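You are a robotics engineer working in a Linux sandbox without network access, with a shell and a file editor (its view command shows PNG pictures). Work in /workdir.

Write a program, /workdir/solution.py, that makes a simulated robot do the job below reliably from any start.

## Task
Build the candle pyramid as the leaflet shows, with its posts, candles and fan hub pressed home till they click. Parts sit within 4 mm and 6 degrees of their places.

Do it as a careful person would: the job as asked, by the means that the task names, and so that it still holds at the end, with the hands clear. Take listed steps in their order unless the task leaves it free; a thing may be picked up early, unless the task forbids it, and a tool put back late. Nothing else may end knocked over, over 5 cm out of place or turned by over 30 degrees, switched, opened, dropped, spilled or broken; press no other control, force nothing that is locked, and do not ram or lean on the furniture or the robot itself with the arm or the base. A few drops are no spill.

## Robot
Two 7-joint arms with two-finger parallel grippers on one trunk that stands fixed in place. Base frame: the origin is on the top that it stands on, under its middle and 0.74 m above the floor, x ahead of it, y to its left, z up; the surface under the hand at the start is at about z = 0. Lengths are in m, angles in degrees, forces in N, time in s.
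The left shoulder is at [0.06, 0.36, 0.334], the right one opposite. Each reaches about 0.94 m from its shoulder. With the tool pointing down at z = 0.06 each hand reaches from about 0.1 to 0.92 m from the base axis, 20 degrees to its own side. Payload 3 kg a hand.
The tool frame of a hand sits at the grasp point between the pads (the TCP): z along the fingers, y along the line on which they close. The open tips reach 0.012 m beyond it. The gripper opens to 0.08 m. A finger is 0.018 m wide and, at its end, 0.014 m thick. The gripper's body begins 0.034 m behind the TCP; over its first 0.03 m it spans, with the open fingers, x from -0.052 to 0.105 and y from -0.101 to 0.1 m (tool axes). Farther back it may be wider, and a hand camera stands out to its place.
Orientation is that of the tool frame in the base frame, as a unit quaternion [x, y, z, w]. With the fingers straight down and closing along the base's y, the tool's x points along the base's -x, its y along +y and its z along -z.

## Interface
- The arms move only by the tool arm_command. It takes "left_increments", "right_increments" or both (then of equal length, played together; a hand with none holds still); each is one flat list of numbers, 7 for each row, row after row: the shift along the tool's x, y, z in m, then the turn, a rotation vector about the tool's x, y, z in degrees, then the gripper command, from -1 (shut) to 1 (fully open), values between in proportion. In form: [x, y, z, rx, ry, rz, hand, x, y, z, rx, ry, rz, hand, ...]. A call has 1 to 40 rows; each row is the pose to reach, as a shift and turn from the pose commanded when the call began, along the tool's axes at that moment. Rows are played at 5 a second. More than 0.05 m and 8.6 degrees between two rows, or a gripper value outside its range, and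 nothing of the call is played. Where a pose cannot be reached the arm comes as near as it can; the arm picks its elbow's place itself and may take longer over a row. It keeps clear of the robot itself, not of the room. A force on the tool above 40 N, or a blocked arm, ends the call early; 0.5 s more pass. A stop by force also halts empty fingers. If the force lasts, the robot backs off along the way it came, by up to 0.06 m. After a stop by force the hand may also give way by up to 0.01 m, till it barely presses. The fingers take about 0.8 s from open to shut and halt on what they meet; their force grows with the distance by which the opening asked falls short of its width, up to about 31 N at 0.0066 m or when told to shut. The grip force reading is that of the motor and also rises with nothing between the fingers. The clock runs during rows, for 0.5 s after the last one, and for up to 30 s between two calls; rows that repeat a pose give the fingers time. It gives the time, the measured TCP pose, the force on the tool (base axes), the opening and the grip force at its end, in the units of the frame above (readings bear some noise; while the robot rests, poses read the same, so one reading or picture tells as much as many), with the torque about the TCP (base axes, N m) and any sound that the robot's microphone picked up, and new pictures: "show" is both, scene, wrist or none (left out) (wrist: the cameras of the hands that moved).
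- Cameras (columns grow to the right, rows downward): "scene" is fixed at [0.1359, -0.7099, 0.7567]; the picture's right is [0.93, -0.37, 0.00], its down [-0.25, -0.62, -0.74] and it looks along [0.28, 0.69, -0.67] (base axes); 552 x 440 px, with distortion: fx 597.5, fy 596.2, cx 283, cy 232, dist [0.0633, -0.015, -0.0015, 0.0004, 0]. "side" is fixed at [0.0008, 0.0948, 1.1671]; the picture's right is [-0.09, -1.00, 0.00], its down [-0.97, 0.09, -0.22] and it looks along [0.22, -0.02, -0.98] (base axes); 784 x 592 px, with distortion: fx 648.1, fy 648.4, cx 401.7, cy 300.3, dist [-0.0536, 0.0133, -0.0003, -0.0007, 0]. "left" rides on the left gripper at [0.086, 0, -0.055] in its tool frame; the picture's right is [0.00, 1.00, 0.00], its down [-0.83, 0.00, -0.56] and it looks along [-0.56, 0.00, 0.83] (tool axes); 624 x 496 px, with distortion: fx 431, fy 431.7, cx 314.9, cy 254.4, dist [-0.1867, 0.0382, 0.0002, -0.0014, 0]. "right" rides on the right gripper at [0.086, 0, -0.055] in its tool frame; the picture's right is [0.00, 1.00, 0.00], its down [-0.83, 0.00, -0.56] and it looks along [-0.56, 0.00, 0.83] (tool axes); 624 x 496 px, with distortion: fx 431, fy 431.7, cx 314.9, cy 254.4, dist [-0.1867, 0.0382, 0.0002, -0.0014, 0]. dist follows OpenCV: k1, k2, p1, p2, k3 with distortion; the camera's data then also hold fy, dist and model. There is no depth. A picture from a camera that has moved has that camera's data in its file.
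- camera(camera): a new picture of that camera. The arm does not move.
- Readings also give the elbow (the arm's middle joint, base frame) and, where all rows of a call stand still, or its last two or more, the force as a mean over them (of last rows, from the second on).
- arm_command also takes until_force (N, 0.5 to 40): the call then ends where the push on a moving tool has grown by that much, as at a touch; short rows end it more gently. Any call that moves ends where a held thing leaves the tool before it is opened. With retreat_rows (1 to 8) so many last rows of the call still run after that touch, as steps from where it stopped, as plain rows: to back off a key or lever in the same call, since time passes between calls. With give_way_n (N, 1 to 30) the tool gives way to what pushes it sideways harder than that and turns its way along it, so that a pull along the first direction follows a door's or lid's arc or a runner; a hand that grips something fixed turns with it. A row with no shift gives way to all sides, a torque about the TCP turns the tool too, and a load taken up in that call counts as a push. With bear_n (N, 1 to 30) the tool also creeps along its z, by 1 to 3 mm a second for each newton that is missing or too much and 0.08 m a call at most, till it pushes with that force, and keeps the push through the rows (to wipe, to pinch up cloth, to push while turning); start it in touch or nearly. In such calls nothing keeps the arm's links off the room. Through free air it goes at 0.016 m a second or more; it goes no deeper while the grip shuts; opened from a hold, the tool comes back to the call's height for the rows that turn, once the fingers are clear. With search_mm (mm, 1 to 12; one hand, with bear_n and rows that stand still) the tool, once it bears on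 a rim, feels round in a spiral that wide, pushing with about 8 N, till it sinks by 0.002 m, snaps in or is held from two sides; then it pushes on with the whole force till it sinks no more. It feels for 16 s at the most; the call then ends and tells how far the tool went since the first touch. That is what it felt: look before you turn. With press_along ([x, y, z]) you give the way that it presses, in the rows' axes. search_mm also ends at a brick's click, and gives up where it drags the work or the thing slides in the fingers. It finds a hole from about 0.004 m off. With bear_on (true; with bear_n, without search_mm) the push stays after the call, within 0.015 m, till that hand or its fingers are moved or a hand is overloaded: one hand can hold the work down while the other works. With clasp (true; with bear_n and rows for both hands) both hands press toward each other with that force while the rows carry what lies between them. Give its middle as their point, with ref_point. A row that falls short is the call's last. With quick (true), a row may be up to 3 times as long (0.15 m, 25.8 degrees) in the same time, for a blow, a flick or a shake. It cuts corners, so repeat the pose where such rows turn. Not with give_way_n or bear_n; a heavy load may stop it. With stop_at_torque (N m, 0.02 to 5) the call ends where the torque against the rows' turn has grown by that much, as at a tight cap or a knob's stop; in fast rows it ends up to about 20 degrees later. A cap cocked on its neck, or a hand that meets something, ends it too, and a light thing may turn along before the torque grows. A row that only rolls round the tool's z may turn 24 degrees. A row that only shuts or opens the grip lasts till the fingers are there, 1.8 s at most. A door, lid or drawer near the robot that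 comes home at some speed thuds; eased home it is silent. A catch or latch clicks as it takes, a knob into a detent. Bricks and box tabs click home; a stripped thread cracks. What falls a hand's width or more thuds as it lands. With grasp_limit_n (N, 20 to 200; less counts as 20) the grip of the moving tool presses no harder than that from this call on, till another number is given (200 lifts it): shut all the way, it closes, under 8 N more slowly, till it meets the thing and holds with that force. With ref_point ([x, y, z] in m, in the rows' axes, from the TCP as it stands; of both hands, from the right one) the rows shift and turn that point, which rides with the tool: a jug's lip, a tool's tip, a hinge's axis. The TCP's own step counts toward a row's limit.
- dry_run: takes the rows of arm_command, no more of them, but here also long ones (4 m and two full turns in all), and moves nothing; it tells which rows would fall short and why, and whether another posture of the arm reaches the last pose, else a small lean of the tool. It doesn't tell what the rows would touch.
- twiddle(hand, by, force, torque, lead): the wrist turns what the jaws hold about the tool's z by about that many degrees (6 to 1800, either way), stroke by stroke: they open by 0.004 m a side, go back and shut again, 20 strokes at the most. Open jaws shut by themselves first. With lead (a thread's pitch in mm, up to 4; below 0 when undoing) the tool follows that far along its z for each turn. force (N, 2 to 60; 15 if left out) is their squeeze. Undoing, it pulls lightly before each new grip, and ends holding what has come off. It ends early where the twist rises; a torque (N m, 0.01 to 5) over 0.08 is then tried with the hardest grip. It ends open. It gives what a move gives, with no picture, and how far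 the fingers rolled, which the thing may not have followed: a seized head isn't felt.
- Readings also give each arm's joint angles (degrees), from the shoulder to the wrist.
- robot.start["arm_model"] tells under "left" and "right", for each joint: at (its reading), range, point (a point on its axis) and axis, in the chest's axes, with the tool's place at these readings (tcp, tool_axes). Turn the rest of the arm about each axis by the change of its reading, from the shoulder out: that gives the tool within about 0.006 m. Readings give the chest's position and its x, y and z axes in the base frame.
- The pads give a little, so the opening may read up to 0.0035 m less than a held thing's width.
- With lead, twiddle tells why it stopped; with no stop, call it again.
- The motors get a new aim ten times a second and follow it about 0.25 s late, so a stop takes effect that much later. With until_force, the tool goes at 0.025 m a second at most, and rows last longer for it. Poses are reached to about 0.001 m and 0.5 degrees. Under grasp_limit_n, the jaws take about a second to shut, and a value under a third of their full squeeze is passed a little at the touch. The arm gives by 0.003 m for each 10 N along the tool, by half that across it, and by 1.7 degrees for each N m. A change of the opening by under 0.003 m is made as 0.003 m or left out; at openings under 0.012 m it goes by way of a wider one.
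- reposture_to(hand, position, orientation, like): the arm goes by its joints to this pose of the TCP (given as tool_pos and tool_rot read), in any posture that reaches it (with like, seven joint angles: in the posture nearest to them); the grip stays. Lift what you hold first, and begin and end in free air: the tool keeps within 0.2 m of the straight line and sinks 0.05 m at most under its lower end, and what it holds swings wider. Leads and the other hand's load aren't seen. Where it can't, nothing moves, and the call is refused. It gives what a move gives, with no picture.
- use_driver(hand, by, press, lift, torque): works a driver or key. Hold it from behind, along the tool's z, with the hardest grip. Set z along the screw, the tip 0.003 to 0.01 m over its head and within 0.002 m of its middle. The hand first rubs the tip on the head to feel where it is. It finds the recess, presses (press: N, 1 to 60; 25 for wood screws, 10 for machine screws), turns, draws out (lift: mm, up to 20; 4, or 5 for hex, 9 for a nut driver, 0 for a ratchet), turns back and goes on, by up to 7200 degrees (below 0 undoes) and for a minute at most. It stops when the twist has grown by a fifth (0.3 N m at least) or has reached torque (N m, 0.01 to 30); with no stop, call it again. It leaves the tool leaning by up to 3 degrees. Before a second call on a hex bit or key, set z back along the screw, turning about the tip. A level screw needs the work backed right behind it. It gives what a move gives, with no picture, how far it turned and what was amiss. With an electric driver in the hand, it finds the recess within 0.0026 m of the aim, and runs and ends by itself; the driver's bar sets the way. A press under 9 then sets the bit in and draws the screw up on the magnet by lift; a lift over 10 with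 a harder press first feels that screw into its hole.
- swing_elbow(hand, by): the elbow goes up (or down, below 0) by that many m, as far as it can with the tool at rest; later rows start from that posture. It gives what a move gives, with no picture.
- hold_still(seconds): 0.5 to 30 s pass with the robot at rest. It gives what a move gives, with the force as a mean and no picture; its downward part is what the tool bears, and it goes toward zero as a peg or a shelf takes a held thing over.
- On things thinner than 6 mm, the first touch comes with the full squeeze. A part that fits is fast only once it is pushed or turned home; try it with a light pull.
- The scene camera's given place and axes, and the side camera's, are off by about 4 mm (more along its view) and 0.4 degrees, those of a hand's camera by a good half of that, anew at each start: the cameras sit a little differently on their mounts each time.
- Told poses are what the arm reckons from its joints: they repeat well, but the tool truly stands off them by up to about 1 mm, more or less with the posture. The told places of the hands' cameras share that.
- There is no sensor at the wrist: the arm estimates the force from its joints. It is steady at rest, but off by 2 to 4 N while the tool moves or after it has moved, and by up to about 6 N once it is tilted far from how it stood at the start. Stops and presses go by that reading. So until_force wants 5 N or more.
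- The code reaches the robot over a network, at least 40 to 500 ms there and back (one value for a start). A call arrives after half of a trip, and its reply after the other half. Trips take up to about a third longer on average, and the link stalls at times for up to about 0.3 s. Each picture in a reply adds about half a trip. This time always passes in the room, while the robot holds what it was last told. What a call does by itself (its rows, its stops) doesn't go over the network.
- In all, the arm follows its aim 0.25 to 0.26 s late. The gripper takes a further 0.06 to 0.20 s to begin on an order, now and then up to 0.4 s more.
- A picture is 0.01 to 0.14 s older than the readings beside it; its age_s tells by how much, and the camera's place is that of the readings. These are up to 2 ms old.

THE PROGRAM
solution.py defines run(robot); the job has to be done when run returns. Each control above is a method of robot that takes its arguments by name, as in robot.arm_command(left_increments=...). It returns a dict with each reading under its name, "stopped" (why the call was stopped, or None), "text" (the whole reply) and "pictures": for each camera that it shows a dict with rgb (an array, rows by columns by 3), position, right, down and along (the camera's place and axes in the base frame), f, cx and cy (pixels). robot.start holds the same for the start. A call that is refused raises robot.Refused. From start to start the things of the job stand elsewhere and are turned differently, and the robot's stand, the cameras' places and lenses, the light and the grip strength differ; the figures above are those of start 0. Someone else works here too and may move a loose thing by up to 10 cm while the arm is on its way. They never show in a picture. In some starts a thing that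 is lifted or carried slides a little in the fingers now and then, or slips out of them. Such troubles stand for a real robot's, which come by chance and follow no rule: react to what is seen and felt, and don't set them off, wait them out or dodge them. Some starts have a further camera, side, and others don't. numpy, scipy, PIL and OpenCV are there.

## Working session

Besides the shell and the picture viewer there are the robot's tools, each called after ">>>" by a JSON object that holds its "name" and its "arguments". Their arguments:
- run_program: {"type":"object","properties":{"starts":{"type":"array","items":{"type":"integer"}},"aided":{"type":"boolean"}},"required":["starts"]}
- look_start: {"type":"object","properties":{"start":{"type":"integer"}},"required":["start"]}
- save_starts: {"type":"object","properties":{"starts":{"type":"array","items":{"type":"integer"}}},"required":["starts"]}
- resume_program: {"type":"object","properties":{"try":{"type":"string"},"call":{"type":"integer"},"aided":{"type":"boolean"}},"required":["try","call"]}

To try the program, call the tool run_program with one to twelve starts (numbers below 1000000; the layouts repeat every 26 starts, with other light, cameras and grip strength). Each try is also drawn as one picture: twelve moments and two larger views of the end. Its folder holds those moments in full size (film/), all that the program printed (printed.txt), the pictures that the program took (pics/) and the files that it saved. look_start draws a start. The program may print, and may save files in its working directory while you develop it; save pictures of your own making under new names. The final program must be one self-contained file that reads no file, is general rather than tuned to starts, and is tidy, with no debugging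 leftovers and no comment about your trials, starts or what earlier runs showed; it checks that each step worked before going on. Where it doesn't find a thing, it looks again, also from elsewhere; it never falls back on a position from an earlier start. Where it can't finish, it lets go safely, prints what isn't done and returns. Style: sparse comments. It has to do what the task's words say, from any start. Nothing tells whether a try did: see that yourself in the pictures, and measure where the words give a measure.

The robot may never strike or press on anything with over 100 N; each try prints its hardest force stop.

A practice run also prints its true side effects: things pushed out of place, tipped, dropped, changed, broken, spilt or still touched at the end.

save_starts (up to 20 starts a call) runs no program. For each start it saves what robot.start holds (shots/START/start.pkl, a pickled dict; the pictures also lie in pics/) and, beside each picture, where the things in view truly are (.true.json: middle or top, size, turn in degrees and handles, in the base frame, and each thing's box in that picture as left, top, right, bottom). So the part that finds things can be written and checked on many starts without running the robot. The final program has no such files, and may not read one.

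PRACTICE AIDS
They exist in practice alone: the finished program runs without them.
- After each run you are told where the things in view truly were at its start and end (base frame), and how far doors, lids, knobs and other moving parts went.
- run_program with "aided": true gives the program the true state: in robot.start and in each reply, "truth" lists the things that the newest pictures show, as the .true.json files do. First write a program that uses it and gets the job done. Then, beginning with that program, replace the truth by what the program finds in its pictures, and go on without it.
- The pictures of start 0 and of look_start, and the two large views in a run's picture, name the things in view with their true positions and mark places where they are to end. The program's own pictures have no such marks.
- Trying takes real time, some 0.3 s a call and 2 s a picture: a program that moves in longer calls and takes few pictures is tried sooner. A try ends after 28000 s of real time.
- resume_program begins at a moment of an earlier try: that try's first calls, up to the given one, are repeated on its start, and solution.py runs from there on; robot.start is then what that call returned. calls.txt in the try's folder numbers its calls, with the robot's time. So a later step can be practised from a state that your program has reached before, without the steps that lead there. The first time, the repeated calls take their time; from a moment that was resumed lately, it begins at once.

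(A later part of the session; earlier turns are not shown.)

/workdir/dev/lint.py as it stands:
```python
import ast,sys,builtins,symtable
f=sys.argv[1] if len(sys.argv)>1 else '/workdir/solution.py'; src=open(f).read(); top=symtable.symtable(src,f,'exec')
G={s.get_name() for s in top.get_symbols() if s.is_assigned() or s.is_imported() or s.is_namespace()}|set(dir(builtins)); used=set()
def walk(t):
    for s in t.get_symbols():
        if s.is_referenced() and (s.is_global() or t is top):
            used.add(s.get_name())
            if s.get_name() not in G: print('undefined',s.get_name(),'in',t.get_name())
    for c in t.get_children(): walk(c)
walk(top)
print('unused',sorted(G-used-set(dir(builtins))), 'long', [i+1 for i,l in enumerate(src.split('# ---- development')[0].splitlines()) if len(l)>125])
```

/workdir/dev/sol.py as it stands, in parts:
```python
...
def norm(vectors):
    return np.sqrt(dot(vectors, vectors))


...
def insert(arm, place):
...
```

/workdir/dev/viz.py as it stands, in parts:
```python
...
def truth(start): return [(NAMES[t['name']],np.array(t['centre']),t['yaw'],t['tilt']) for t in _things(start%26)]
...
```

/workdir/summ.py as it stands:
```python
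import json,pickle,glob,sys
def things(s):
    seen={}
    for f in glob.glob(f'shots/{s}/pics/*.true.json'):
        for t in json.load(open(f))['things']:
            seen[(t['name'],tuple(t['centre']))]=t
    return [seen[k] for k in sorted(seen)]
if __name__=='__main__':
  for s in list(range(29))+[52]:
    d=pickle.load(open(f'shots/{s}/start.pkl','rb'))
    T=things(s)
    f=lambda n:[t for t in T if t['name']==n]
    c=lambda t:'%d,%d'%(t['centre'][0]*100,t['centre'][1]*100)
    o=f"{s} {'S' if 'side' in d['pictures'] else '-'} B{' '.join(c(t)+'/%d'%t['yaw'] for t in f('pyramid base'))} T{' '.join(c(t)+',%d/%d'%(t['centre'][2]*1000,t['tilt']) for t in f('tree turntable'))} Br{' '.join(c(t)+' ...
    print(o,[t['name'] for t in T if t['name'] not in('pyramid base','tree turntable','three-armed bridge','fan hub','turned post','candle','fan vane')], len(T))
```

```bash
cd /workdir && cat src/f_room.py src/g_arm.py src/h_survey.py
```

```text
# ---------------------------------------------------------------- what is where

TALLEST = 0.28  # the height that the arms keep over whatever has not been seen or made out


@dataclass(eq=False)
class Thing:
    kind: str
    pose: np.ndarray
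    seat: "Thing" = None
    done: bool = False
    lost: bool = False
    tried: list = field(default_factory=list)

    @property
    def shape(self):
        return SHAPES[self.kind]

    @property
    def skin(self):
        return apply(self.pose, self.shape.skin)

    @property
    def middle(self):
        return apply(self.pose, self.shape.middle)

    def rides_on(self, other):
        return self is other or self.seat is not None and self.seat.rides_on(other)

    def missed(self, how="is not where it was"):
        self.lost = True
        return Setback(f"the {self.kind} {how}")


def box_gaps(points, opening, radii=0.0):
    """The distance from each of the hand's boxes to the nearest of some points given in the tool's frame."""
    boxes, (x, y, z) = hand_boxes(opening).T[..., None] * MM, points.T
    dx, dy, dz = (np.maximum(low - v, v - high) for low, high, v in zip(boxes[::2], boxes[1::2], (x, np.abs(y), z)))
    outside = np.sqrt(np.maximum(dx, 0) ** 2 + np.maximum(dy, 0) ** 2 + np.maximum(dz, 0) ** 2)
    return (outside + np.minimum(np.maximum(np.maximum(dx, dy), dz), 0) - radii).min(1, initial=0.025)


class Obstacles:
    """Everything that one arm has to keep clear of, as points and balls."""

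    def __init__(self, arm, without=(), other_joints=None):
        room, self.chain = arm.room, arm.chain
        self.floor, self.other = room.floor, arm.other.body(other_joints)
        points = np.vstack([room.fence] + [thing.skin for thing in room.things if thing not in (*without, arm.load)])
        self.tree = cKDTree(points)
        self.near = lru_cache(None)(lambda x, y: points[norm(points[:, :2] - (x / 10, y / 10)) < 0.28].T.copy())
        own = self.chain.links == 0
        self.balls = np.r_[self.other, np.c_[self.chain.centres[own], self.chain.radii[own]]]

    def hand_gaps(self, pose, opening):
        """The room left round the fingers and round the rest of the hand."""
        heights = hand_boxes(opening).reshape(-1, 3, 2) * MM * np.c_[[pose[2, 0], -abs(pose[2, 1]), pose[2, 2]]]
        gaps = pose[2, 3] + heights.min(2).sum(1) - self.floor
        if gaps.min() > -0.003:
            x, y, z = local = pose[:3, :3].T @ (self.near(*(pose[:2, 3] * 10).round()) - pose[:3, 3:])
            points = local[:, (np.abs(x - 0.03) < 0.11) & (np.abs(y) < 0.126) & (np.abs(z + 0.074) < 0.111)].T
            gaps = np.min([gaps, box_gaps(points, opening),
                           box_gaps(apply(inv(pose), self.balls[:, :3]), opening, self.balls[:, 3])], axis=0)
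        return gaps[:2].min(), gaps[2:].min()

    def load_gap(self, shape, pose):
        points = apply(pose, shape.skin[::3])
        return min(self.tree.query(points, distance_upper_bound=0.035)[0].min(), points[:, 2].min() - self.floor)

    def link_gaps(self, joints):
        """The room left round the arm's links, for any number of postures."""
        balls, radii, links = self.chain.balls(joints), self.chain.radii, self.chain.links
        outer, inner = links >= 3, links <= 1
        gaps = np.minimum(self.tree.query(balls[:, outer], distance_upper_bound=0.11)[0], balls[:, outer, 2] - self.floor)
        gaps = np.minimum(gaps, (norm(balls[:, outer, None] - self.other[:, :3]) - self.other[:, 3] - 0.02).min(-1))
        gaps = np.minimum(gaps, (norm(balls[:, outer, None] - balls[:, None, inner]) - radii[inner]).min(-1))
        return (gaps - radii[outer]).min(-1)


class Room:
    def __init__(self, robot):
        self.robot, self.reply = robot, robot.start
        self.things, self.floor, self.fence, self.bare = [Thing("mast", np.eye(4))], TALLEST, *np.zeros((2, 0, 3))
        self.arms = [Arm(self, hand) for hand in HANDS]

    def all(self, *kinds):
        return [thing for thing in self.things if thing.kind in kinds]

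    def the(self, kind):
        return next(iter(self.all(kind)), None)

    def move(self, thing, pose):
        """Notes a new pose of a thing and of all that is plugged into it."""
        for child in self.things:
            if child.seat is thing:
                self.move(child, pose @ inv(thing.pose) @ child.pose)
        thing.pose = pose

    def family(self, thing):
        """A thing and all that is plugged into it, except for what spins freely."""
        children = [child for child in self.things if thing and child.seat is thing and child.kind != "turntable"]
        return [thing] + [member for child in children for member in self.family(child)]

    def blockers(self, thing):
        family = self.family(thing)
        return [(other.shape, other.pose) for other in self.things if other not in family]

    def compound(self, thing):
        """The shape of a thing's family, in the thing's frame."""
        family, shape = self.family(thing), Shape()
        if len(family) == 1:
            return thing.shape
        for member in family:
            shape.join(member.shape, inv(thing.pose) @ member.pose)
        return shape


# ---------------------------------------------------------------- moving an arm

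WIDE = 0.08
PARKED = np.radians([-50, -25, 0, 125, 0, 80, -20])
SWEEP = np.array([0.6, 0.6, 0.5, 0.5, 0.3, 0.3, 0.15])  # how far a radian of each joint moves the hand


def floats(values):
    return [float(value) for value in np.ravel(values)]


def shortest_way(nodes, clear):
    """The shortest chain of clear legs from the first posture to the second, by way of any of the others."""
    lengths = norm((np.array(nodes)[:, None] - nodes) * SWEEP) + 0.15 * (1 - np.eye(len(nodes)))
    queue, reached = [(0.0, 0.0, [0])], set()
    while queue:
        _, length, way = heapq.heappop(queue)
        if way[-1] in reached or len(way) > 1 and not clear(nodes[way[-2]], nodes[way[-1]]):
            continue
        if way[-1] == 1:
            return [nodes[k] for k in way[1:]]
        reached.add(way[-1])
        for k, total in enumerate(length + lengths[way[-1]]):
            heapq.heappush(queue, (total + lengths[k, 1], total, [*way, k]))
    return None


class Arm:
    def __init__(self, room, hand):
        self.room, self.hand, self.side = room, hand, 1 if hand == "left" else -1
        self.chain, self.lens = Chain(room.reply, hand), Lens()
        self.aim, self.opening = self.measured, WIDE
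        self.load, self.hold, self.budget, self.clicked, self.base_views = None, None, 0.0, False, []

    @property
    def other(self):
        return self.room.arms[self is self.room.arms[0]]

    def reading(self, name):
        return np.array(self.room.reply[f"{self.hand}_{name}"], float)

    @property
    def measured(self):
        return rigid(Rotation.from_quat(self.reading("tool_rot")).as_matrix(), self.reading("tool_pos"))

    @property
    def joints(self):
        return np.radians(self.reading("joint angles"))

    def body(self, joints=None):
        """The arm and its hand as balls: x, y, z and radius."""
        joints = self.joints if joints is None else joints
        hand = apply(self.chain.tool(joints), [(0, -0.065, -0.07), (0, 0.065, -0.07), (0, 0, -0.04), (0.07, 0, -0.07)])
        return np.r_[np.c_[self.chain.balls(joints), self.chain.radii], np.c_[hand, np.full(4, 0.055)]]

    def snap(self):
        shot = Shot(self.room.robot.camera(camera=self.hand)["pictures"][self.hand], self.lens)
        shot.blockers = [(fingers_shape(round(float(self.reading("gripper_width")) / MM)), shot.tool)]
        shot.balls = np.r_[self.body()[np.flatnonzero(self.chain.links <= 4)], self.other.body()]
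        if self.load:
            self.load.pose = shot.tool @ self.hold
        return shot

    def play(self, poses, **options):
        """Sends one row for each pose; tells whether all of them were played."""
        twists = np.array([to_twist(inv(self.aim) @ pose) for pose in poses])
        rows = np.c_[twists[:, :3], np.degrees(twists[:, 3:]), np.full(len(poses), 2 * self.opening / WIDE - 1)]
        self.room.reply = self.room.robot.arm_command(**{f"{self.hand}_increments": floats(rows)}, **options)
        stopped = bool(self.room.reply["stopped"])
        self.clicked |= any(sound in str(self.room.reply.get("heard")) for sound in ("snap", "click"))
        self.aim = self.measured if stopped else poses[-1]
        return not stopped

    def glide(self, *goals, speed=0.15, rest=0, **options):
        """Moves along straight lines through the goals; tells whether the tool got there."""
        poses = []
        for start, goal in zip((self.aim, *goals), goals):
            distance, angle = apart(start, goal)
            count = int(max(distance / speed * 5, angle / 7)) + 1
            poses += [start @ from_twist(to_twist(inv(start) @ goal) * k / count) for k in range(1, count + 1)]
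        poses += poses[-1:] * rest
        return all(self.play(poses[k:k + 40], **options) for k in range(0, len(poses), 40)) and self.arrived()

    def rise_to(self, height, speed=0.06):
        self.glide(shift(z=height - self.aim[2, 3]) @ self.aim, speed=speed)

    def arrived(self):
        distance, angle = apart(self.aim, self.measured)
        if distance < 0.012 and angle < 3:
            return True
        self.aim = self.measured
        return False

    def grip(self, opening):
        self.opening = opening
        self.play([self.aim])
        return float(self.reading("gripper_width"))

    def gap(self, obstacles, joints):
        """The room left round arm, hand and load in each of the postures."""
        gaps = obstacles.link_gaps(joints)
        for k, pose in enumerate(self.chain.tool(joints)):
            gaps[k] = min(gaps[k], *obstacles.hand_gaps(pose, float(self.reading("gripper_width"))))
            if self.load:
                gaps[k] = min(gaps[k], obstacles.load_gap(self.load.shape, pose @ self.hold))
        return gaps

    def route(self, goal):
        """Postures that lead to the goal, as far clear of everything as can be had; None if there are none."""
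        obstacles, ends, rng = Obstacles(self), np.array([self.joints, goal]), np.random.default_rng(0)
        end_gaps, end_poses = self.gap(obstacles, ends), self.chain.tool(ends)
        end_gaps = np.minimum(0.7 * end_gaps, end_gaps - MM)
        nodes = [*ends] + [np.r_[q[0], np.radians([-15, 0, 105, 0, 80]), q[6]] for q in (*ends, ends.mean(0))]
        for end, pose in zip(ends, end_poses):
            away = [shift(z=lift) @ pose for lift in (0.04, 0.1, 0.2, 0.3)] + [pose @ shift(z=-0.07)]
            nodes += [node for step in away if (node := self.chain.nearest(step, end)) is not None]

        def clear(a, b):
            path = np.linspace(a, b, 3 + int(np.abs(a - b) @ SWEEP / (0.008 + margin)))
            leads = norm(self.chain.tool(path)[:, None, :3, 3] - end_poses[:, :3, 3])
            wanted = np.minimum(end_gaps + 5 * margin * leads, margin).min(1)
            return all(self.gap(obstacles, path[k:k + 1])[0] > wanted[k] for k in rng.permutation(len(path)))

        for margin in (0.022, 0.012, 0.006):
            if route := shortest_way(nodes, clear):
                return route
            scattered = rng.choice(nodes, 120) + rng.normal(size=(120, 7)) * rng.uniform(0.05, 0.5, (120, 1))
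            scattered = scattered[np.isfinite(self.chain.strain(scattered))]
            nodes += list(scattered[self.gap(obstacles, scattered) > 0.02][:30])
        return None

    def reposture(self, pose, joints):
        self.room.reply = self.room.robot.reposture_to(
            hand=self.hand, position=floats(pose[:3, 3]), like=floats(np.degrees(joints)),
            orientation=floats(Rotation.from_matrix(pose[:3, :3]).as_quat()))
        self.aim = self.measured if self.room.reply["stopped"] else pose
        return not self.room.reply["stopped"] and self.arrived()

    def swing(self, pose, joints, splits=3):
        """Moves the joints straight to a posture, in legs short enough for the tool to stay near a straight line."""
        path = np.linspace(self.joints, joints, 9)
        way = self.chain.tool(path)
        places = way[:, :3, 3]
        astray, sag = norm(places - np.linspace(*places[::8], 9)).max(), places[::8, 2].min() - places[:, 2].min()
        if astray < 0.15 and sag < 0.03:
            with contextlib.suppress(self.room.robot.Refused):
                return self.reposture(pose, joints)
        if splits:
            return self.swing(way[4], path[4], splits - 1) and self.swing(pose, joints, splits - 1)
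        return self.glide(way[4], pose)

    def travel(self, pose, joints=None):
        """Takes the tool to a pose through free air, in the posture nearest to the given one."""
        goal = self.chain.nearest(pose, self.joints if joints is None else joints)
        route = goal is not None and self.route(goal)
        if not route:
            raise Setback(f"the {self.hand} arm found no way to {pose[:3, 3].round(2)}")
        for target, node in zip([*map(self.chain.tool, route[:-1]), pose], route):
            before = self.aim, self.joints
            if not self.swing(target, node):
                self.swing(*before)
                raise Setback(f"the {self.hand} arm was held up on its way to {pose[:3, 3].round(2)}")

    def park(self):
        if norm(self.chain.tool(PARKED)[:3, 3] - self.measured[:3, 3]) > 0.03:
            self.travel(self.chain.tool(PARKED), PARKED)

    def vantages(self, target, distance, slants=(0, 20, 35), unlike=(), rolled=False, thing=None):
        """Tool poses and postures from which the camera sees a point, the handy ones first."""
        cameras = shift(*target) @ np.array([turn("ZYZ", (heading, 180 + slant, roll)) for slant in slants
                                             for heading in range(0, 360, 45 if slant else 360)
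                                             for roll in range(0, 360, 30)]) @ shift(z=-distance) @ turn("x", -5)
        poses, sights, obstacles = cameras @ inv(MOUNT), unit(cameras[:, :3, 3] - target), Obstacles(self)
        postures = self.chain.postures(poses, 10)
        costs = self.chain.strain(postures) + 0.15 * np.nan_to_num(norm(postures - self.joints))
        costs += 2 * (1 - sights[:, 2:])
        for shot in unlike:
            costs += 3 * np.exp(-(norm(sights - unit(shot.eye - target)) / 0.4) ** 2)[:, None]
            costs += rolled * 0.6 * (cameras[:, :3, 0] @ shot.pose[:3, 0])[:, None]
        for k in np.argsort(costs.min(1))[:np.isfinite(costs.min(1)).sum()]:
            joints, eye = postures[k, costs[k].argmin()], cameras[k][:3, 3]
            balls = np.r_[np.c_[self.chain.balls(joints), self.chain.radii][self.chain.links <= 4], obstacles.other]
            near = target + level(circle(0.025, 6), 0)
            hidden = shaded(balls, eye, near)
            for shape, pose in self.room.blockers(thing):
                hidden |= shape.hides(apply(inv(pose), eye), apply(inv(pose), near + 0.02 * sights[k]), 0)
            if hidden.mean() < 0.4 and self.gap(obstacles, joints[None])[0] > 0.024:
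                yield poses[k], joints

    def look_at(self, target, distance, **options):
        for pose, joints in itertools.islice(self.vantages(np.array(target), distance, **options), 4):
            with contextlib.suppress(Setback):
                self.travel(pose, joints)
                return self.snap()
        return None


# ---------------------------------------------------------------- finding the parts

WANTED = {"base": 1, "leaflet": 1, "rack": 1, "holder": 1, "turntable": 1, "bridge": 1, "hub": 1,
          "post": 3, "candle": 3, "vane": 6}
KIT_SPREAD = 0.66
SURVEYS = [[(0.58, 0.45), (0.3, 0.42), (0.27, 0.08), (0.62, 0.12)],
           [(0.45, 0.25), (0.45, 0.62), (0.2, 0.78), (0.6, 0.85), (0.78, 0.3), (0.45, 0.0)]]


def showing(shots, point, count=4):
    """The shots that have the best view of a point."""
    def merit(shot):
        pixel = shot.project(point)
        return -norm(pixel - shot.size * (0.5, 0.42)) - 1000 * shaded(shot.balls, shot.eye, point[None])[0]
    return sorted((shot for shot in shots if shot.frames(shot.project(point), -40)), key=merit)[-count:]


def stored_poses(room, kind):
    """The poses in which the rack or the holder keeps things of a kind, each with that seat."""
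    store, slots = STORES[kind] if kind in ("post", "candle", "vane") else (None, [])
    return [(seat.pose @ slot @ turn("y", 2 * (kind == "vane")), seat) for seat in room.all(store) for slot in slots]


def plausible(room, kind, pose):
    """Whether a thing in this pose would be near enough to the base to belong to the kit, and clear of the others."""
    points, base = apply(pose, SHAPES[kind].skin[::7]), room.the("base")
    if base and norm(points.mean(0) - base.middle) > KIT_SPREAD:
        return False
    others = cKDTree(np.vstack([thing.skin for thing in room.things]))
    return np.isfinite(others.query(points, distance_upper_bound=0.004)[0]).mean() < 0.3


def candle_share(rack, shots):
    """How much red shows where the rack holds its candles; its outline alone is the same both ways round."""
    candles = apply(rack, [slot[:3, 3] + UP * z for slot in STORES["candle"][1] for z in (0.025, 0.04, 0.055)])
    return np.mean([paint_at(shot, shot.project(candles), PAINTS.index("red")) for shot in shots])


def sightings(room, kind, shots, chart):
    """Poses and seats of things of a kind that the pictures show and the room doesn't know, the surest first."""
    shape, blockers, found = SHAPES[kind], room.blockers(None), []
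    spread = {"leaflet": leeway(20, 2, 0.3, 5), "vane": leeway(5, 5, 6, 5), "turntable": leeway(4, 2, 2, 8)}.get(
        kind, leeway(4, 0.5, 0.2, 4))
    for pose, seat in stored_poses(room, kind):
        views = showing(shots, apply(pose, shape.middle))
        result = fit(shape, pose, views, leeway(1.2, 0.4, 0.5, 0.7), reaches=(6,), blockers=blockers)
        if result.quality > (0.12 if kind == "post" else 0.36):
            found.append((result.quality + 0.25, pose, seat))
    guesses = chart.guesses(kind, RESTS[kind], 0.25) if len(found) < WANTED[kind] else []
    for score, pose in guesses[:(9 if kind == "leaflet" else 2) + 2 * WANTED[kind]]:
        views = shots if kind == "leaflet" else showing(shots, apply(pose, shape.middle))
        result = fit(shape, pose, views, spread, reaches=(60, 20, 8) if kind == "leaflet" else (14, 6), blockers=blockers)
        if result.quality > {"leaflet": 0.28, "candle": 0.45}.get(kind, 0.36):
            for option in [result.pose] + [result.pose @ shift(0, 0.05) @ turn("z", 180)] * (kind == "rack"):
                score = candle_share(option, views) if kind == "rack" else score
                found.append((result.quality + 0.3 * score, option, None))
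    found.sort(key=lambda entry: -entry[0])
    return ((pose, seat) for _, pose, seat in found if plausible(room, kind, pose))


def search_all(room, shots):
    for kinds in (["base"], ["leaflet"], ["turntable", "bridge", "hub"], ["rack", "holder"], ["candle", "post", "vane"]):
        kinds = [kind for kind in kinds if len(room.all(kind)) < WANTED[kind]]
        if kinds and shots:
            chart = Chart(shots, room.blockers(None), (10 if kinds == ["leaflet"] else 4) * MM)
            for kind in kinds:
                count = WANTED[kind] - len(room.all(kind))
                for pose, seat in itertools.islice(sightings(room, kind, shots, chart), count):
                    room.things.append(Thing(kind, pose, seat))


def missing(room):
    return [kind for kind, count in WANTED.items() if len(room.all(kind)) < count]


def calibrate_on_base(arm, base, distance, count):
    for _ in range(count):
        shot = arm.look_at(base[:3, 3], distance, slants=(15, 30), unlike=arm.base_views[-3:], rolled=True,
                           thing=arm.room.the("base"))
        arm.base_views += [shot] if shot else []
    return calibrate(arm.lens, base, arm.base_views, arm.room.blockers(arm.room.the("base")))


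def fence_off(room, shots):
    """Walls off all that is neither bare table nor close to the kit or to the arms' feet."""
    grid = np.stack(np.meshgrid(np.arange(-0.2, 1.15, 0.007), np.arange(-1.3, 1.3, 0.007), [0.0]), -1)[:, :, 0]
    bare = np.zeros(grid.shape[:2], bool)
    for shot in shots:
        table = shot.paints[..., [PAINTS.index("table"), PAINTS.index("shade")]].sum(-1) * shot.open_view([])
        bare |= ndimage.uniform_filter(sample(table, shot.project(grid)), 3) > 0.6
    footprints = cKDTree(np.vstack([thing.skin[::5, :2] for thing in room.things]))
    free = bare | np.isfinite(footprints.query(grid[..., :2], distance_upper_bound=0.12)[0])
    for arm in room.arms:
        free |= norm(grid[..., :2] - arm.chain.points[1, :2]) < 0.25
    unknown = ndimage.binary_opening(~free, np.ones((9, 9)))
    rim = grid[unknown & ~ndimage.binary_erosion(unknown, border_value=1)]
    lid = grid[::6, ::6][unknown[::6, ::6]] + UP * TALLEST
    room.fence = np.vstack([lid] + [rim[k % 3::3] + UP * z for k, z in enumerate(np.linspace(0, TALLEST, 19))])
    room.floor, room.bare = 0.0, grid[::6, ::6][ndimage.binary_erosion(bare, iterations=2)[::6, ::6]]


def survey(room):
    """Looks over the table with both hand cameras, calibrates them on the base and finds all things."""
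    shots, base = [], None
    for arm in room.arms:
        arm.rise_to(max(0.42, arm.aim[2, 3]), speed=0.24)
    for targets in SURVEYS:
        for arm in room.arms:
            arm.other.park()
            views = [shot for x, y in targets if (shot := arm.look_at((x, y * arm.side, 0), 0.5, slants=(0, 12, 24)))]
            if views and arm.lens.table is None:
                arm.lens.learn_table(views)
            shots += views
        if base is None:
            base = next((pose for _, pose in Chart(shots, [], 4 * MM).guesses("base", RESTS["base"], 0.4)), None)
            for arm in room.arms[::-1] if base is not None else []:
                arm.other.park()
                arm.base_views = showing([shot for shot in shots if shot.lens is arm.lens], base[:3, 3], 2)
                known = len(arm.base_views)
                calibrate_on_base(arm, base, 0.47, 4 - known)
                shots += arm.base_views[known:]
        if base is not None:
            search_all(room, shots)
        if not missing(room):
            break
    base = room.the("base")
    if not base:
        raise Setback("the base is nowhere to be seen")
    fence_off(room, shots)
    for arm in room.arms:
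        arm.other.park()
        base.pose = calibrate_on_base(arm, base.pose, 0.24, 4).pose
    for kind in PARTS:
        room.things += [Thing(kind, shift(z=-1) @ base.pose, lost=True) for _ in range(WANTED[kind] - len(room.all(kind)))]
```

```bash
cd /workdir && cat dev/hooks.py dev/st.py dev/mkres.py dev/lg.sh dev/around.sh dev/ed.py build.py; ls dev
```

```text
# ---- development hooks
import pickle, time, sys, traceback
np.set_printoptions(precision=1, suppress=True, linewidth=200)
_LOG = open('log.txt', 'w'); _ROOM = [None]; _N = [0]; _FITS = []
def tw(p): t = to_twist(p); return np.r_[t[:3] * 1000, np.degrees(t[3:])]
def ps(p): return f"{p[:3,3]*1000} {Rotation.from_matrix(p[:3,:3]).as_euler('ZYX',degrees=True)}"
def log(*a):
    print('%6.1f c%d' % (_ROOM[0].reply['t'] if _ROOM[0] else 0, _CALLS[0]), *a, file=_LOG, flush=True)
_CALLS = [0]; _SEEN = set()
class _Spy:
    def __init__(s, r): s._r = r; s.start = r.start; s.Refused = r.Refused
    def __getattr__(s, n):
        f = getattr(s._r, n)
        def g(**k):
            try: out = f(**k)
            except s.Refused as e:
                _CALLS[0] += 1; log('REFUSED', n, str(e)[:150], np.array(k.get('like', []))); raise
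            _CALLS[0] += 1
            if out.get('stopped') or out.get('heard'):
                h = k.get('hand') or ('left' if 'left_increments' in k else 'right')
                log('   !', n, str(out.get('stopped'))[:70], 'heard', out.get('heard'), 'F', out.get(h + '_force'), 'z', out.get(h + '_tool_pos', [0] * 3)[2])
            for w in ('leant', 'hardest'):
                if w in out.get('text', '') and out['text'][out['text'].index(w):][:90] not in _SEEN: _SEEN.add(out['text'][out['text'].index(w):][:90]); log('   TEXT', out['text'][max(0, out['text'].index(w) - 40):][:160].replace('\n', ' '))
            s.last = out
            return out
        return g
_room_init = Room.__init__
def _ri(self, robot):
    _room_init(self, _Spy(robot)); _ROOM[0] = self
Room.__init__ = _ri
def _pic(shot):
    return dict(hand=shot.hand, rgb=shot.rgb, position=shot.told[:3, 3], right=shot.told[:3, 0], down=shot.told[:3, 1], along=shot.told[:3, 2], f=shot.focal[0], fy=shot.focal[1], cx=shot.centre[0], cy=shot.centre[1], dist=shot.dist, balls=shot.balls, width=shot.width, offset=shot.lens.offset, table=shot.lens.table, truth=shot.truth, joints=shot.joints)
_snap = Arm.snap
def _sn(self):
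    shot = _snap(self); shot.n = _N[0]; _N[0] += 1; shot.hand = self.hand; shot.joints = self.joints; shot.width = float(self.reading('gripper_width')); shot.truth = self.room.robot.last.get('truth')
    d = _pic(shot); d['rgb'] = cv2.imencode('.png', shot.rgb, [cv2.IMWRITE_PNG_COMPRESSION, 1])[1]
    pickle.dump(d, open('s%03d.pkl' % shot.n, 'wb'))
    log('snap', shot.n, self.hand[0], 'res', tw(inv(self.aim) @ shot.tool), 'q', np.degrees(self.joints).round().astype(int))
    return shot
Arm.snap = _sn
_fit = fit; _PEND = []
def _name(sh): return next((k for k, v in SHAPES.items() if v is sh), None) or getattr(sh, 'parts', None)
def fit(shape, pose, shots, spread, frame=None, reaches=(24, 8), blockers=()):
    r = _fit(shape, pose, shots, spread, frame, reaches, blockers)
    _PEND.append((shape, pose, shots, spread, frame, reaches, blockers, r)); del _PEND[:-80]
    return r
_NAMES = {'pyramid base': 'base', 'tree turntable': 'turntable', 'three-armed bridge': 'bridge', 'fan hub': 'hub', 'turned post': 'post', 'candle': 'candle', 'fan vane': 'vane'}
def _record(who, thing, before, extra=''):
    if not _PEND: return
    shape, pose, shots, spread, frame, reaches, blockers, r = next((p for p in _PEND if p[-1].pose is thing.pose), None) or max(_PEND, key=lambda p: p[-1].quality)
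    _FITS.append(dict(shape=_name(shape), pose=pose, shots=[s.n for s in shots], spread=spread, frame=frame, reaches=reaches, blockers=[(_name(a), b) for a, b in blockers], out=r.pose, q=r.quality, who=who, kind=thing.kind, before=before, all=[(p[-1].quality, p[-1].pose) for p in _PEND]))
    pickle.dump(_FITS, open('fits.pkl', 'wb'))
    log('  f%d' % (len(_FITS) - 1), who, thing.kind, [s.n for s in shots], 'q%.2f' % r.quality, '' if r.pose is thing.pose else 'REJECTED', 'd', tw(inv(before) @ r.pose), '->', extra or ps(r.pose))
_refit = refit
def refit(room, thing, *a, **k):
    _PEND.clear(); before = thing.pose; r = _refit(room, thing, *a, **k); _record(sys._getframe(1).f_code.co_name, thing, before); return r
_check_hold = check_hold
def check_hold(arm, shot):
    _PEND.clear(); thing = arm.load; before = thing.pose; r = _check_hold(arm, shot)
    pad = apply(arm.hold, np.array(PARTS[thing.kind].pad) * MM) * 1000; z = -arm.hold[:3, 2]
    _record('hold', thing, before, 'pad %s pitch %.1f roll %.1f w %.1f' % (pad, np.degrees(np.arctan2(z[0], z[2])), np.degrees(np.arcsin(z[1])), shot.width * 1000)); return r
def _trace(name, tell):
    f = globals()[name]
    def g(*a, **k):
        log(name, tell(*a, **k)); return f(*a, **k)
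    globals()[name] = g
_trace('take', lambda thing, c: 'TAKE %s %s cost %.1f grasp %s open %.0f to %s' % (thing.kind, c.arm.hand, c.cost, ps(c.grasp.offered), c.grasp.opening * 1000, c.place and c.place.seat and c.place.seat.kind))
_trace('put', lambda arm, c: 'PUT %s cost %.1f %s' % (arm.load.kind, c.cost, ps(c.place.pose)))
_ho = height_over
def height_over(arm, place):
    log('     off', tw(inv(place.pose) @ arm.measured @ arm.hold), 'F', arm.reading('force'), 'w %.1f' % (arm.reading('gripper_width') * 1000)); return _ho(arm, place)
def _si(self, *a):
    Exception.__init__(self, *a); log('SETBACK', *a)
Setback.__init__ = _si
_run = run
def run(robot):
    t = time.process_time()
    try: _run(robot)
    finally: log('END cpu %.0f' % (time.process_time() - t), [t.kind[0] for t in _ROOM[0].things if t.done])
_join = Shape.join
def _jo(self, other, pose):
    self.parts = getattr(self, 'parts', []) + [(next(k for k, v in SHAPES.items() if v is other), pose)]
    return _join(self, other, pose)
Shape.join = _jo
_cal = calibrate
def calibrate(lens, *a):
    r = _cal(lens, *a); log('calibrate q%.2f' % r.quality, np.round(np.array(r.per_shot) * 100), ps(r.pose), 'lens', np.round(tw(lens.offset), 2).tolist()); return r
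_survey = survey
def survey(room):
    _survey(room)
    log('survey missing', missing(room), [t.kind for t in room.things if t.lost])
    pickle.dump((room.fence, room.bare), open('fence.pkl', 'wb'))
    pickle.dump([(t.kind, t.pose, t.seat and t.seat.kind) for t in room.things], open('room.pkl', 'wb'))
_adv = advance
def advance(room, kind):
    st = dict(things=[(t.kind, t.pose, room.things.index(t.seat) if t.seat else None, t.done, t.lost, list(t.tried)) for t in room.things],
              arms=[(a.lens.offset, a.lens.table, a.aim, a.opening, room.things.index(a.load) if a.load else None, a.hold) for a in room.arms], reply={k: v for k, v in room.reply.items() if k != 'pictures'})
    _STATES[_CALLS[0]] = st; pickle.dump(_STATES, open('states.pkl', 'wb'))
    return _adv(room, kind)
_STATES = {}
_trace('find_again', lambda room, t: 'FIND %s %s' % (t.kind, ps(t.pose)))
import sys; sys.path.insert(0,'/workdir/dev')
from viz import *
class Fake:
    def __init__(s,st): s.start=pickle.load(open(f'/workdir/shots/{st%26}/start.pkl','rb'))
def state(run,call):
    S=ld(run,'states'); c=max(k for k in S if k<=call); st=S[c]
    room=Room(Fake(int(run.split('start')[1]))); room.floor=0; room.reply=dict(st['reply'])
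    if os.path.exists(f'/workdir/runs/{run}/fence.pkl'): room.fence,room.bare=ld(run,'fence')
    room.things=[Thing(k,p,None,d,l,tr) for k,p,s,d,l,tr in st['things']]
    for t,row in zip(room.things,st['things']): t.seat=None if row[2] is None else room.things[row[2]]
    for a,(off,tab,aim,op,load,hold) in zip(room.arms,st['arms']):
        a.lens.offset,a.lens.table,a.aim,a.opening,a.hold=off,tab,aim,op,hold; a.load=None if load is None else room.things[load]
    return room
def setq(arm,q):
    arm.room.reply[arm.hand+'_joint angles']=np.degrees(q); p=arm.chain.tool(q); arm.aim=p
    arm.room.reply[arm.hand+'_tool_pos']=p[:3,3]; arm.room.reply[arm.hand+'_tool_rot']=Rotation.from_matrix(p[:3,:3]).as_quat()
# mkres.py RUN CALL : writes dev/res.py with the room state at the last advance() before my call number CALL
import sys,base64; sys.path.insert(0,'/workdir/dev')
from viz import *
run=rundir(sys.argv[1]); S=ld(run,'states'); c=max(k for k in S if k<=int(sys.argv[2])); st=S[c]
ref=sum(1 for l in open(f'/workdir/runs/{run}/log.txt') if 'REFUSED' in l and int(l.split()[1][1:])<=c)
f,b=ld(run,'fence'); blob=base64.b64encode(pickle.dumps((st['things'],st['arms'],f.astype('f4'),b))).decode()
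open('/workdir/dev/res.py','w').write(f'''
import base64
def survey(room):
    things, arms, room.fence, room.bare = pickle.loads(base64.b64decode("{blob}"))
    room.floor = 0; room.things = [Thing(k, p, None, d, l, tr) for k, p, s, d, l, tr in things]
    for t, row in zip(room.things, things): t.seat = None if row[2] is None else room.things[row[2]]
    for a, (off, tab, aim, op, load, hold) in zip(room.arms, arms):
        a.lens.offset, a.lens.table, a.aim, a.opening, a.hold = off, tab, aim, op, hold; a.load = None if load is None else room.things[load]; a.anchor = hold; a.budget = 9
    pickle.dump((room.fence, room.bare), open('fence.pkl', 'wb'))
''')
print(run,'resume at call',c-ref,'t',st['reply']['t'],open(f'/workdir/runs/{run}/calls.txt').read().splitlines()[c-ref-1])
#!/bin/bash
# lg.sh RUN [from_t] [to_t]
d=$(ls -d /workdir/runs/*_start$1 /workdir/runs/$1 2>/dev/null | tail -1)
awk -v a=${2:-0} -v b=${3:-99999} '$1>=a && $1<=b' $d/log.txt | sed -E 's/ +/ /g; s/\[ /[/g; s/ \]/]/g; s/arm_command stopped in //; s/\((left|right) hand\): the force on the tool changed by as.* heard/FORCE/; s/-?0\.( |\])/0\1/g' | cut -c1-170
#!/bin/bash
# around.sh RUN PATTERN BEFORE AFTER [NTH]
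dev/lg.sh $1 | grep -v " snap [0-9]" > /tmp/l.txt; n=$(grep -n "$2" /tmp/l.txt | sed -n "${5:-1}p" | cut -d: -f1); sed -n "$((n-$3)),$((n+$4))p" /tmp/l.txt | cut -c1-150
def sub(f,a,b):
    f='/workdir/src/'+f; s=open(f).read(); assert s.count(a)==1,(f,a,s.count(a)); open(f,'w').write(s.replace(a,b))
def span(f,a,b,new):
    f='/workdir/src/'+f; s=open(f).read(); i=s.index(a); j=s.index(b,i+1) if b else len(s); open(f,'w').write(s[:i]+new+s[j:])
import glob,sys
src=''.join(open(f).read() for f in sorted(glob.glob('/workdir/src/*.py')))
open('/workdir/dev/sol.py','w').write(src)
extra=''.join('\n\n'+open(f).read() for f in sys.argv[1:] if f!='-n')
if '-n' not in sys.argv: open('/workdir/solution.py','w').write(src+extra)
around.sh
ba.py
e1.py
e2.py
e3.py
e4.py
e5.py
e6.py
e7.py
e8.py
e9.py
ed.py
hooks.py
lg.sh
lint.py
mkres.py
mont.py
offs.py
optpost.py
optshape.py
prof.py
rect.py
res.py
rooms
sol.py
st.py
t1.py
t2.py
t_hold.py
t_plan.py
t_survey.py
t_sv.py
top.py
tri.py
vballs.py
vchart.py
vf.py
vi.py
viz.py
x0.py
x1.py
xlib.py
```

```bash
cd /workdir && cat dev/t_plan.py dev/viz.py dev/offs.py dev/t_hold.py dev/vi.py; ls dev/rooms; python build.py dev/hooks.py; python dev/lint.py
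```

```text
from st import *
def room_of(L):
    room=Room(Fake(L)); room.things=[]; room.floor=0; T=truth(L)
    for k,p,seat in pickle.load(open(f'/workdir/dev/rooms/{L}.pkl','rb')):
        t=Thing(k,p,seat and room.the(seat))
        if k=='vane' and not seat:
            _,c,yaw,tilt=min((x for x in T if x[0]==k),key=lambda x:norm(x[1]-t.middle))
            if tilt in(32,150):
                p=turn('z',yaw)@(resting('vane',10.8,-30) if tilt==32 else resting('vane',5.4,150)); t.pose=shift(*(t.middle-apply(p,t.shape.middle))[:2])@p
        room.things.append(t)
    g=np.array([(x,y,0) for x in np.arange(.05,.8,.042) for y in np.arange(-.55,.55,.042)])+(0,room.the('base').pose[1,3],0); room.bare=g[np.minimum(norm(g-(.04,.36,0)),norm(g-(.04,-.36,0)))>.17]
    for a in room.arms: setq(a,PARKED)
    return room
def go(arm,pose,q):
    g=arm.chain.nearest(pose,q); t=time.time(); r=g is not None and arm.route(g)
    if g is not None: setq(arm,g)
    return '' if r and time.time()-t<3 else '(slow)' if r else '(NOWAY)'
def tell(c,kind):
    G=c.grasp.shut; pitch=np.degrees(np.arctan2(-G[2,0],-G[2,2]))
    return ' %s%.1f'%(c.arm.hand[0],c.cost)+('/%d'%round(pitch) if abs(pitch)>1 else '')+('r' if kind=='vane' and G[1,1]>0 else '')
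if __name__=='__main__':
  for L in ([int(a) for a in sys.argv[1:]] or sorted(int(f.split('/')[-1][:-4]) for f in glob.glob('/workdir/dev/rooms/*.pkl'))):
    room=room_of(L); t=time.time(); o=''
    for kind in PARTS:
        o+=' |'+kind[:2]
        while any(not x.done for x in room.all(kind)):
            th=next_part(room,kind); c=plan_fetch(room,th); arm=c.arm
            if arm is None or len(th.tried)>2: o+=' NONE'; room.things.remove(th); continue
            o+=tell(c,kind); o+=go(arm.other,arm.other.chain.tool(PARKED),PARKED); room.reply[arm.hand+'_gripper_width']=c.grasp.opening
            tool=th.pose@c.grasp.offered; o+=go(arm,tool@shift(z=-APPROACH),c.joints); q=arm.chain.nearest(shift(z=LIFT)@tool,arm.joints); setq(arm,q)
            arm.load,arm.hold=th,inv(c.grasp.shut); room.reply[arm.hand+'_gripper_width']=PARTS[kind].width*MM
            p=Planner(arm,th).to_put(arm.hold,[c.place]); o+=go(arm,shift(z=hover_height(c.place))@c.place.pose@c.grasp.shut,p.joints); arm.load=None
            th.pose,th.seat=c.place.pose,c.place.seat; th.done=th.seat is room.the(PARTS[kind].seat)
            if not th.done: o+='>'; th.tried.append(np.eye(4))
    print(L,'%.0fs'%(time.time()-t),o,flush=True)
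import sys; sys.path.insert(0,'/workdir/dev')
from sol import *
import sol,pickle,time
np.set_printoptions(precision=2,suppress=True,linewidth=170)
def ld(run,n): return pickle.load(open(f'/workdir/runs/{run}/{n}.pkl','rb'))
def overlay(shot,items,size=480,pad=12,blockers=(),full=False):
    px=[outline(sh,po,shot,blockers)[1] for sh,po in items]; allp=np.vstack(px)
    if full or not len(allp): c=shot.size/2; r=shot.size[0]/2
    else: lo,hi=allp.min(0),allp.max(0); c=(lo+hi)/2; r=(hi-lo).max()/2+pad
    s=size/2/r; M=np.array([[-s,0,size/2+s*c[0]],[0,-s,size/2+s*c[1]]])
    im=cv2.warpAffine(np.ascontiguousarray(shot.rgb[:,:,::-1]),M,(size,size),flags=cv2.INTER_CUBIC)
    for k,p in enumerate(px):
        for u,v in p@M[:,:2].T+M[:,2]: cv2.circle(im,(int(u*16),int(v*16)),14,[(255,0,0),(0,255,0),(255,255,0),(255,0,255)][k%4],-1,cv2.LINE_AA,4)
    return im
def sheet(ims,c=4,name='m'):
    ims=list(ims)
    c=min(c,len(ims))
    while len(ims)%c: ims.append(ims[0]*0)
    cv2.imwrite(f'/workdir/v/{name}.png',np.vstack([np.hstack(ims[i:i+c]) for i in range(0,len(ims),c)]))
def ps(p): return f"{p[:3,3]*1000} ypr {Rotation.from_matrix(p[:3,:3]).as_euler('ZYX',degrees=True)}"
def tw(p): t=to_twist(p); return np.r_[t[:3]*1000,np.degrees(t[3:])]
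def survey(run):
    L={h:Lens() for h in HANDS}; out=[]
    for d in ld(run,'survey'):
        s=Shot(d,L[d['hand']]); s.balls=d['balls']; s.blockers=[(fingers_shape(round(d['width']*1000)),s.tool)]; s.hand=d['hand']; out.append(s)
    return out
import glob
sys.path.insert(0,'/workdir'); 
import os; os.chdir('/workdir')
from summ import things as _things
NAMES={'pyramid base':'base','tree turntable':'turntable','three-armed bridge':'bridge','fan hub':'hub','turned post':'post','candle':'candle','fan vane':'vane'}
def truth(start): return [(NAMES[t['name']],np.array(t['centre']),t['yaw'],t['tilt']) for t in _things(start%26)]
def surveys(): return [(f.split('/')[-2],int(f.split('start')[1].split('/')[0])) for f in sorted(glob.glob('/workdir/runs/*/survey.pkl'))]
def rundir(run): return sorted(glob.glob(f'/workdir/runs/{run}' if '_' in run else f'/workdir/runs/*_start{run}'))[-1].split('/')[-1]
def shot_of(run,n):
    d=ld(run,'s%03d'%n); d['rgb']=cv2.imdecode(d['rgb'],1)
    s=Shot(d,Lens(d['offset'],d['table'])); s.balls=d['balls']; s.blockers=[(fingers_shape(round(d['width']*1000)),s.tool)]; s.hand=d['hand']; s.n=n; s.truth=d['truth']; s.width=d['width']; s.joints=d.get('joints')
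    return s
def shape_of(name):
    if isinstance(name,str): return SHAPES[name]
    sh=Shape()
    for k,p in name: sh.join(SHAPES[k],p)
    return sh
def fit_of(run,k):
    f=dict(ld(run,'fits')[k]); f['name']=f['shape']; f['shape']=shape_of(f['shape']); f['shots']=[shot_of(run,n) for n in f['shots']]; f['blockers']=[(shape_of(a),b) for a,b in f['blockers']]
    return f
def refit(f,**k):
    a=dict(shape=f['shape'],pose=f['pose'],shots=f['shots'],spread=f['spread'],frame=f['frame'],reaches=f['reaches'],blockers=f['blockers']); a.update(k); return fit(**a)
def label(im,t): cv2.putText(im,t,(4,16),0,.5,(0,0,0),3); cv2.putText(im,t,(4,16),0,.5,(255,255,255),1); return im
import sys,re; sys.path.insert(0,'/workdir/dev')
from viz import *
import collections
R=collections.defaultdict(list)
for d in sorted(sum((glob.glob(f'/workdir/runs/{p}_*') for p in sys.argv[1:]),[])):
    run=d.split('/')[-1]; F=ld(run,'fits'); cur=None
    for l in open(d+'/log.txt'):
        A=[np.array(x.split(),float) for x in re.findall(r'\[([-\d. ]+)\]',l)]
        if 'TAKE' in l: n=0
        if 'PUT' in l: kind=l.split()[4]; yaw=A[1][0]
        m=re.search(r'f(\d+) hold',l)
        if m: k=int(m[1]); pad=A[-1]; pitch=float(l.split('pitch')[1].split()[0])
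        if ' off ' in l:
            n+=1
            if A[0][2]<6 and (run,k)!=cur:
                cur=run,k; T=F[k]['frame']; o=turn('z',yaw)[:3,:3]@A[0][:3]; y=T[:3,1]; x=np.cross(UP,y)
                R[kind].append((o@x,o@y,A[0][2],n,*pad,pitch,T[:3,0]@F[k]['out'][:3,0]))
for k,v in R.items():
    v=np.array(v)
    for name,m in ((k,v[:,8]>0),(k+'r',v[:,8]<0)) if k=='vane' else ((k,abs(v[:,7])<8),(k+'+',v[:,7]>8),(k+'-',v[:,7]<-8)):
        if m.any(): print('%-11s n=%2d'%(name,m.sum()),'off',v[m,:3].mean(0),v[m,:2].std(0),'first try',(v[m,3]==1).sum(),'pad',v[m,4:8].mean(0),v[m,4:8].std(0))
import sys; sys.path.insert(0,'/workdir/dev')
from viz import *
for run in sys.argv[2:]:
    for k,f in enumerate(ld(run,'fits')):
        if f['kind'] in sys.argv[1] and f['who']=='hold':
            f=fit_of(run,k); s=f['shots'][0]; r=refit(f); h=inv(s.tool)@r.pose; z=-h[:3,2]
            print(run,k,f['kind'],'q%.2f->%.2f'%(f['q'],r.quality),'pad',apply(h,np.array(PARTS[f['kind']].pad)*MM)*1000,'foot',h[:3,3]*1000,'old',(inv(s.tool)@f['out'])[:3,3]*1000,'pitch %.1f'%np.degrees(np.arctan2(z[0],z[2])))
# vi.py (rRUN holdfit)... : zoom on the foot of the held thing with the seat (next fit) overlaid
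import sys; sys.path.insert(0,'/workdir/dev')
from viz import *
def zoom(shot,c,r,items,size=400):
    s=size/2/r; M=np.array([[-s,0,size/2+s*c[0]],[0,-s,size/2+s*c[1]]])
    im=cv2.warpAffine(np.ascontiguousarray(shot.rgb[:,:,::-1]),M,(size,size),flags=cv2.INTER_CUBIC)
    for k,(sh,po,bl) in enumerate(items):
        for u,v in outline(sh,po,shot,bl)[1]@M[:,:2].T+M[:,2]: cv2.circle(im,(int(u*16),int(v*16)),14,[(255,255,0),(0,255,0),(255,0,255)][k%3],-1,cv2.LINE_AA,4)
    return im
if __name__=='__main__':
  ims=[]; R=55
  for a in sys.argv[1:]:
    if a[0]=='r': run=rundir(a[1:]); continue
    if a[0]=='z': R=int(a[1:]); continue
    f,g=fit_of(run,int(a)),fit_of(run,int(a)+1); s=f['shots'][0]
    ims.append(label(zoom(s,s.project(f['out'][:3,3]),R,[(x['shape'],x['out'],x['blockers']) for x in (f,g)]),f'{run[-8:]} f{a}'))
  sheet(ims,3)
0.pkl
10.pkl
12.pkl
16.pkl
18.pkl
2.pkl
20.pkl
23.pkl
4.pkl
9.pkl
unused ['_NAMES', 'traceback'] long [1314]
```

View /workdir/start0/pics/000_side.png

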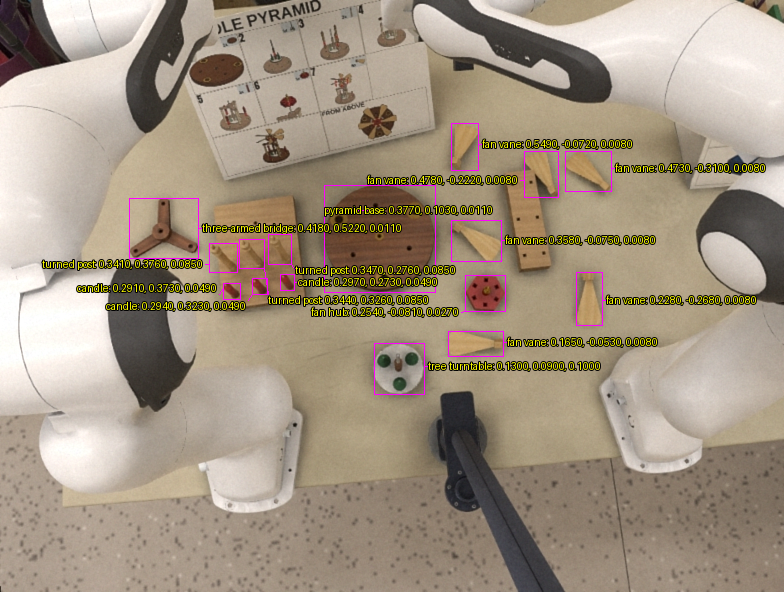

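```bash
cd /workdir && python - <<'E'
import sys; sys.path.insert(0,'dev')
from viz import *
for L in range(26):
    T=truth(L); b=[t for t in T if t[0]=='base'][0]
    s='%2d base %s |'%(L,b[1][:2])
    for k,c,yaw,tilt in T:
        if k in('vane','hub','turntable','bridge'):
            s+=' %s%d'%(k[0],norm((c-b[1])[:2])*1000)+('' if tilt in(0,32) else '(h)' if tilt==2 else '(t%d)'%tilt)
    print(s)
E
time python dev/t_plan.py
```

```text
 0 base [0.38 0.1 ] | h221 v263 v399 v179 v424 v340 v245 b421 t247
 1 base [0.4  0.05] | h229 v389 v274 v191 v394 v197 v384 b484 t224
 2 base [ 0.39 -0.  ] | h247 v226 v364 v210(h) v220(h) v345(t29) v288 b379 t269(t27)
 3 base [0.4  0.01] | h250 v288 v385 v232 v379 v354 v247 b467 t317
 4 base [0.45 0.08] | h270 v272 v345 v396 v191 v372 v291 b491 t352
 5 base [0.48 0.05] | h211 v294 v422 v307(h) v354 v274 v227 b496 t295
 6 base [0.45 0.06] | h185 v384 v242(h) v232(h) v403 v229 v393 b482 t307
 7 base [ 0.35 -0.01] | h256 v176 v359 v330(h) v188 v400 v247 b432 t214
 8 base [0.36 0.04] | h238 v262 v403 v253(h) v249(h) v442 v252 b428 t233
 9 base [ 0.6  -0.07] | h222 v403 v460 v240 v384(h) v365(h) v372 b399 t252
10 base [0.35 0.01] | h301 v204 v410 v282(t20) v180 v459 v299 b476 t273(t27)
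11 base [0.39 0.01] | h342 v229 v440 v186 v388(h) v221 v402 b421 t214
12 base [0.29 0.49] | h163 v307 v366 v321(h) v307(t150) v437 v364 b527 t203
13 base [0.37 0.12] | h401 v261 v444 v307 v209(h) v417 v322 b450 t243
14 base [0.35 0.01] | h241 v351 v356(h) v191 v373(h) v451 v298 b450 t266
15 base [0.52 0.02] | h401 v358 v466 v272(h) v189 v440 v345 b431 t236
16 base [0.36 0.  ] | h269 v352 v217 v333 v215 v441 v311 b476 t380(t27)
17 base [0.36 0.01] | h231 v287 v361 v231 v179 v428 v316 b434 t207
18 base [ 0.49 -0.05] | h204 v376 v216 v374 v161 v349 v225 b432 t337(t27)
19 base [ 0.32 -0.  ] | h250 v203 v444 v444 v226 v441 v319 b407 t210
20 base [ 0.39 -0.09] | h180 v246 v385 v237(h) v348(h) v441 v324 b384 t365
21 base [0.38 0.02] | h302 v375 v391 v243(h) v234(h) v405 v245 b427 t279
22 base [0.48 0.05] | h270 v348 v210 v393 v353(h) v153 v353 b396 t228
23 base [ 0.38 -0.  ] | h248 v287 v325 v388(t24) v160 v418 v218 b451 t262
24 base [0.37 0.1 ] | h189 v289 v404 v332(h) v432 v215 v341 b510 t229
25 base [0.52 0.07] | h282 v339 v425 v241(h) v414 v288 v183 b454 t225
0 39s  |tu r2.1/15 |po r0.5 r1.5 r2.7/15 |br l0.3 |ca r1.8 r2.2/15 l5.3/-45 |hu l0.4 |va l0.4 r1.1 r1.3 l1.7 l3.2 l4.6/-15
2 30s  |tu l0.7 |po r1.0 r1.7 r1.9 |br l2.6/-30 |ca r1.5 r1.7 r2.0/15 |hu l0.8 |va l0.5 r0.8 r1.3 r3.8 l3.7 r4.3
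4 26s  |tu r0.1 |po r0.2 l0.4 r0.8 |br r0.3 |ca l0.9 r0.9 r2.4/15 |hu l0.6 |va l0.4 l0.9r l1.2 l2.4r r4.7/-15 l4.9r
9 17s  |tu r0.1 |po r0.1 r0.3 r1.3 |br r0.1 |ca r0.9 r1.4 r1.7/15 |hu l0.1 |va l0.2 l0.3 l0.5 l0.7 r1.6 l2.5
10 33s  |tu l0.2 |po r0.6 r1.3 r2.6/-30 |br l2.8/-45 |ca r1.7 r2.1/15 r5.6/-45 |hu l1.9/15 |va r0.3 r0.5 l1.0 r2.0 r7.5/15(slow) r4.2
12 90s  |tu l2.2/-30 |po l1.9 l2.3/-30 l5.1/-60 |br l3.0/-30 |ca l2.1/15 l4.0/15 l10.1/-60 |hu l3.6/-45 |va l2.2 l4.8/-15r l6.0/-15 l3.0 l5.8/-15 NONE
16 32s  |tu l0.9 |po r0.6 r1.0 r2.5/30 |br l3.2/-15 |ca r2.0/15 r2.2/15 l5.4/-60 |hu l1.0 |va r0.4 r0.7 l1.5 r1.7r r7.1 l3.3
18 21s  |tu r0.9 |po r0.3 r0.3 r1.3 |br r0.8 |ca r1.0 r1.1 r2.4 |hu r1.6/-15 |va l0.2 l0.3 l0.8r r1.3 l1.7 l2.8
20 27s  |tu r0.3 |po r0.2 r0.5 r0.9 |br r0.7 |ca l1.5 r1.7 r2.1 |hu r0.3 |va r0.3 r0.4 l1.3 r4.0 r3.7 r5.3r
23 40s  |tu r0.3 |po r1.1 r1.4 r2.3/-30 |br l1.0 |ca r1.1 r1.9/15 l4.9/-60 |hu r0.6 |va r1.1 r1.7r l3.1 l3.4r r9.3/-30r r4.8
real	5m56.693s
user	5m54.233s
sys	0m2.540s
```

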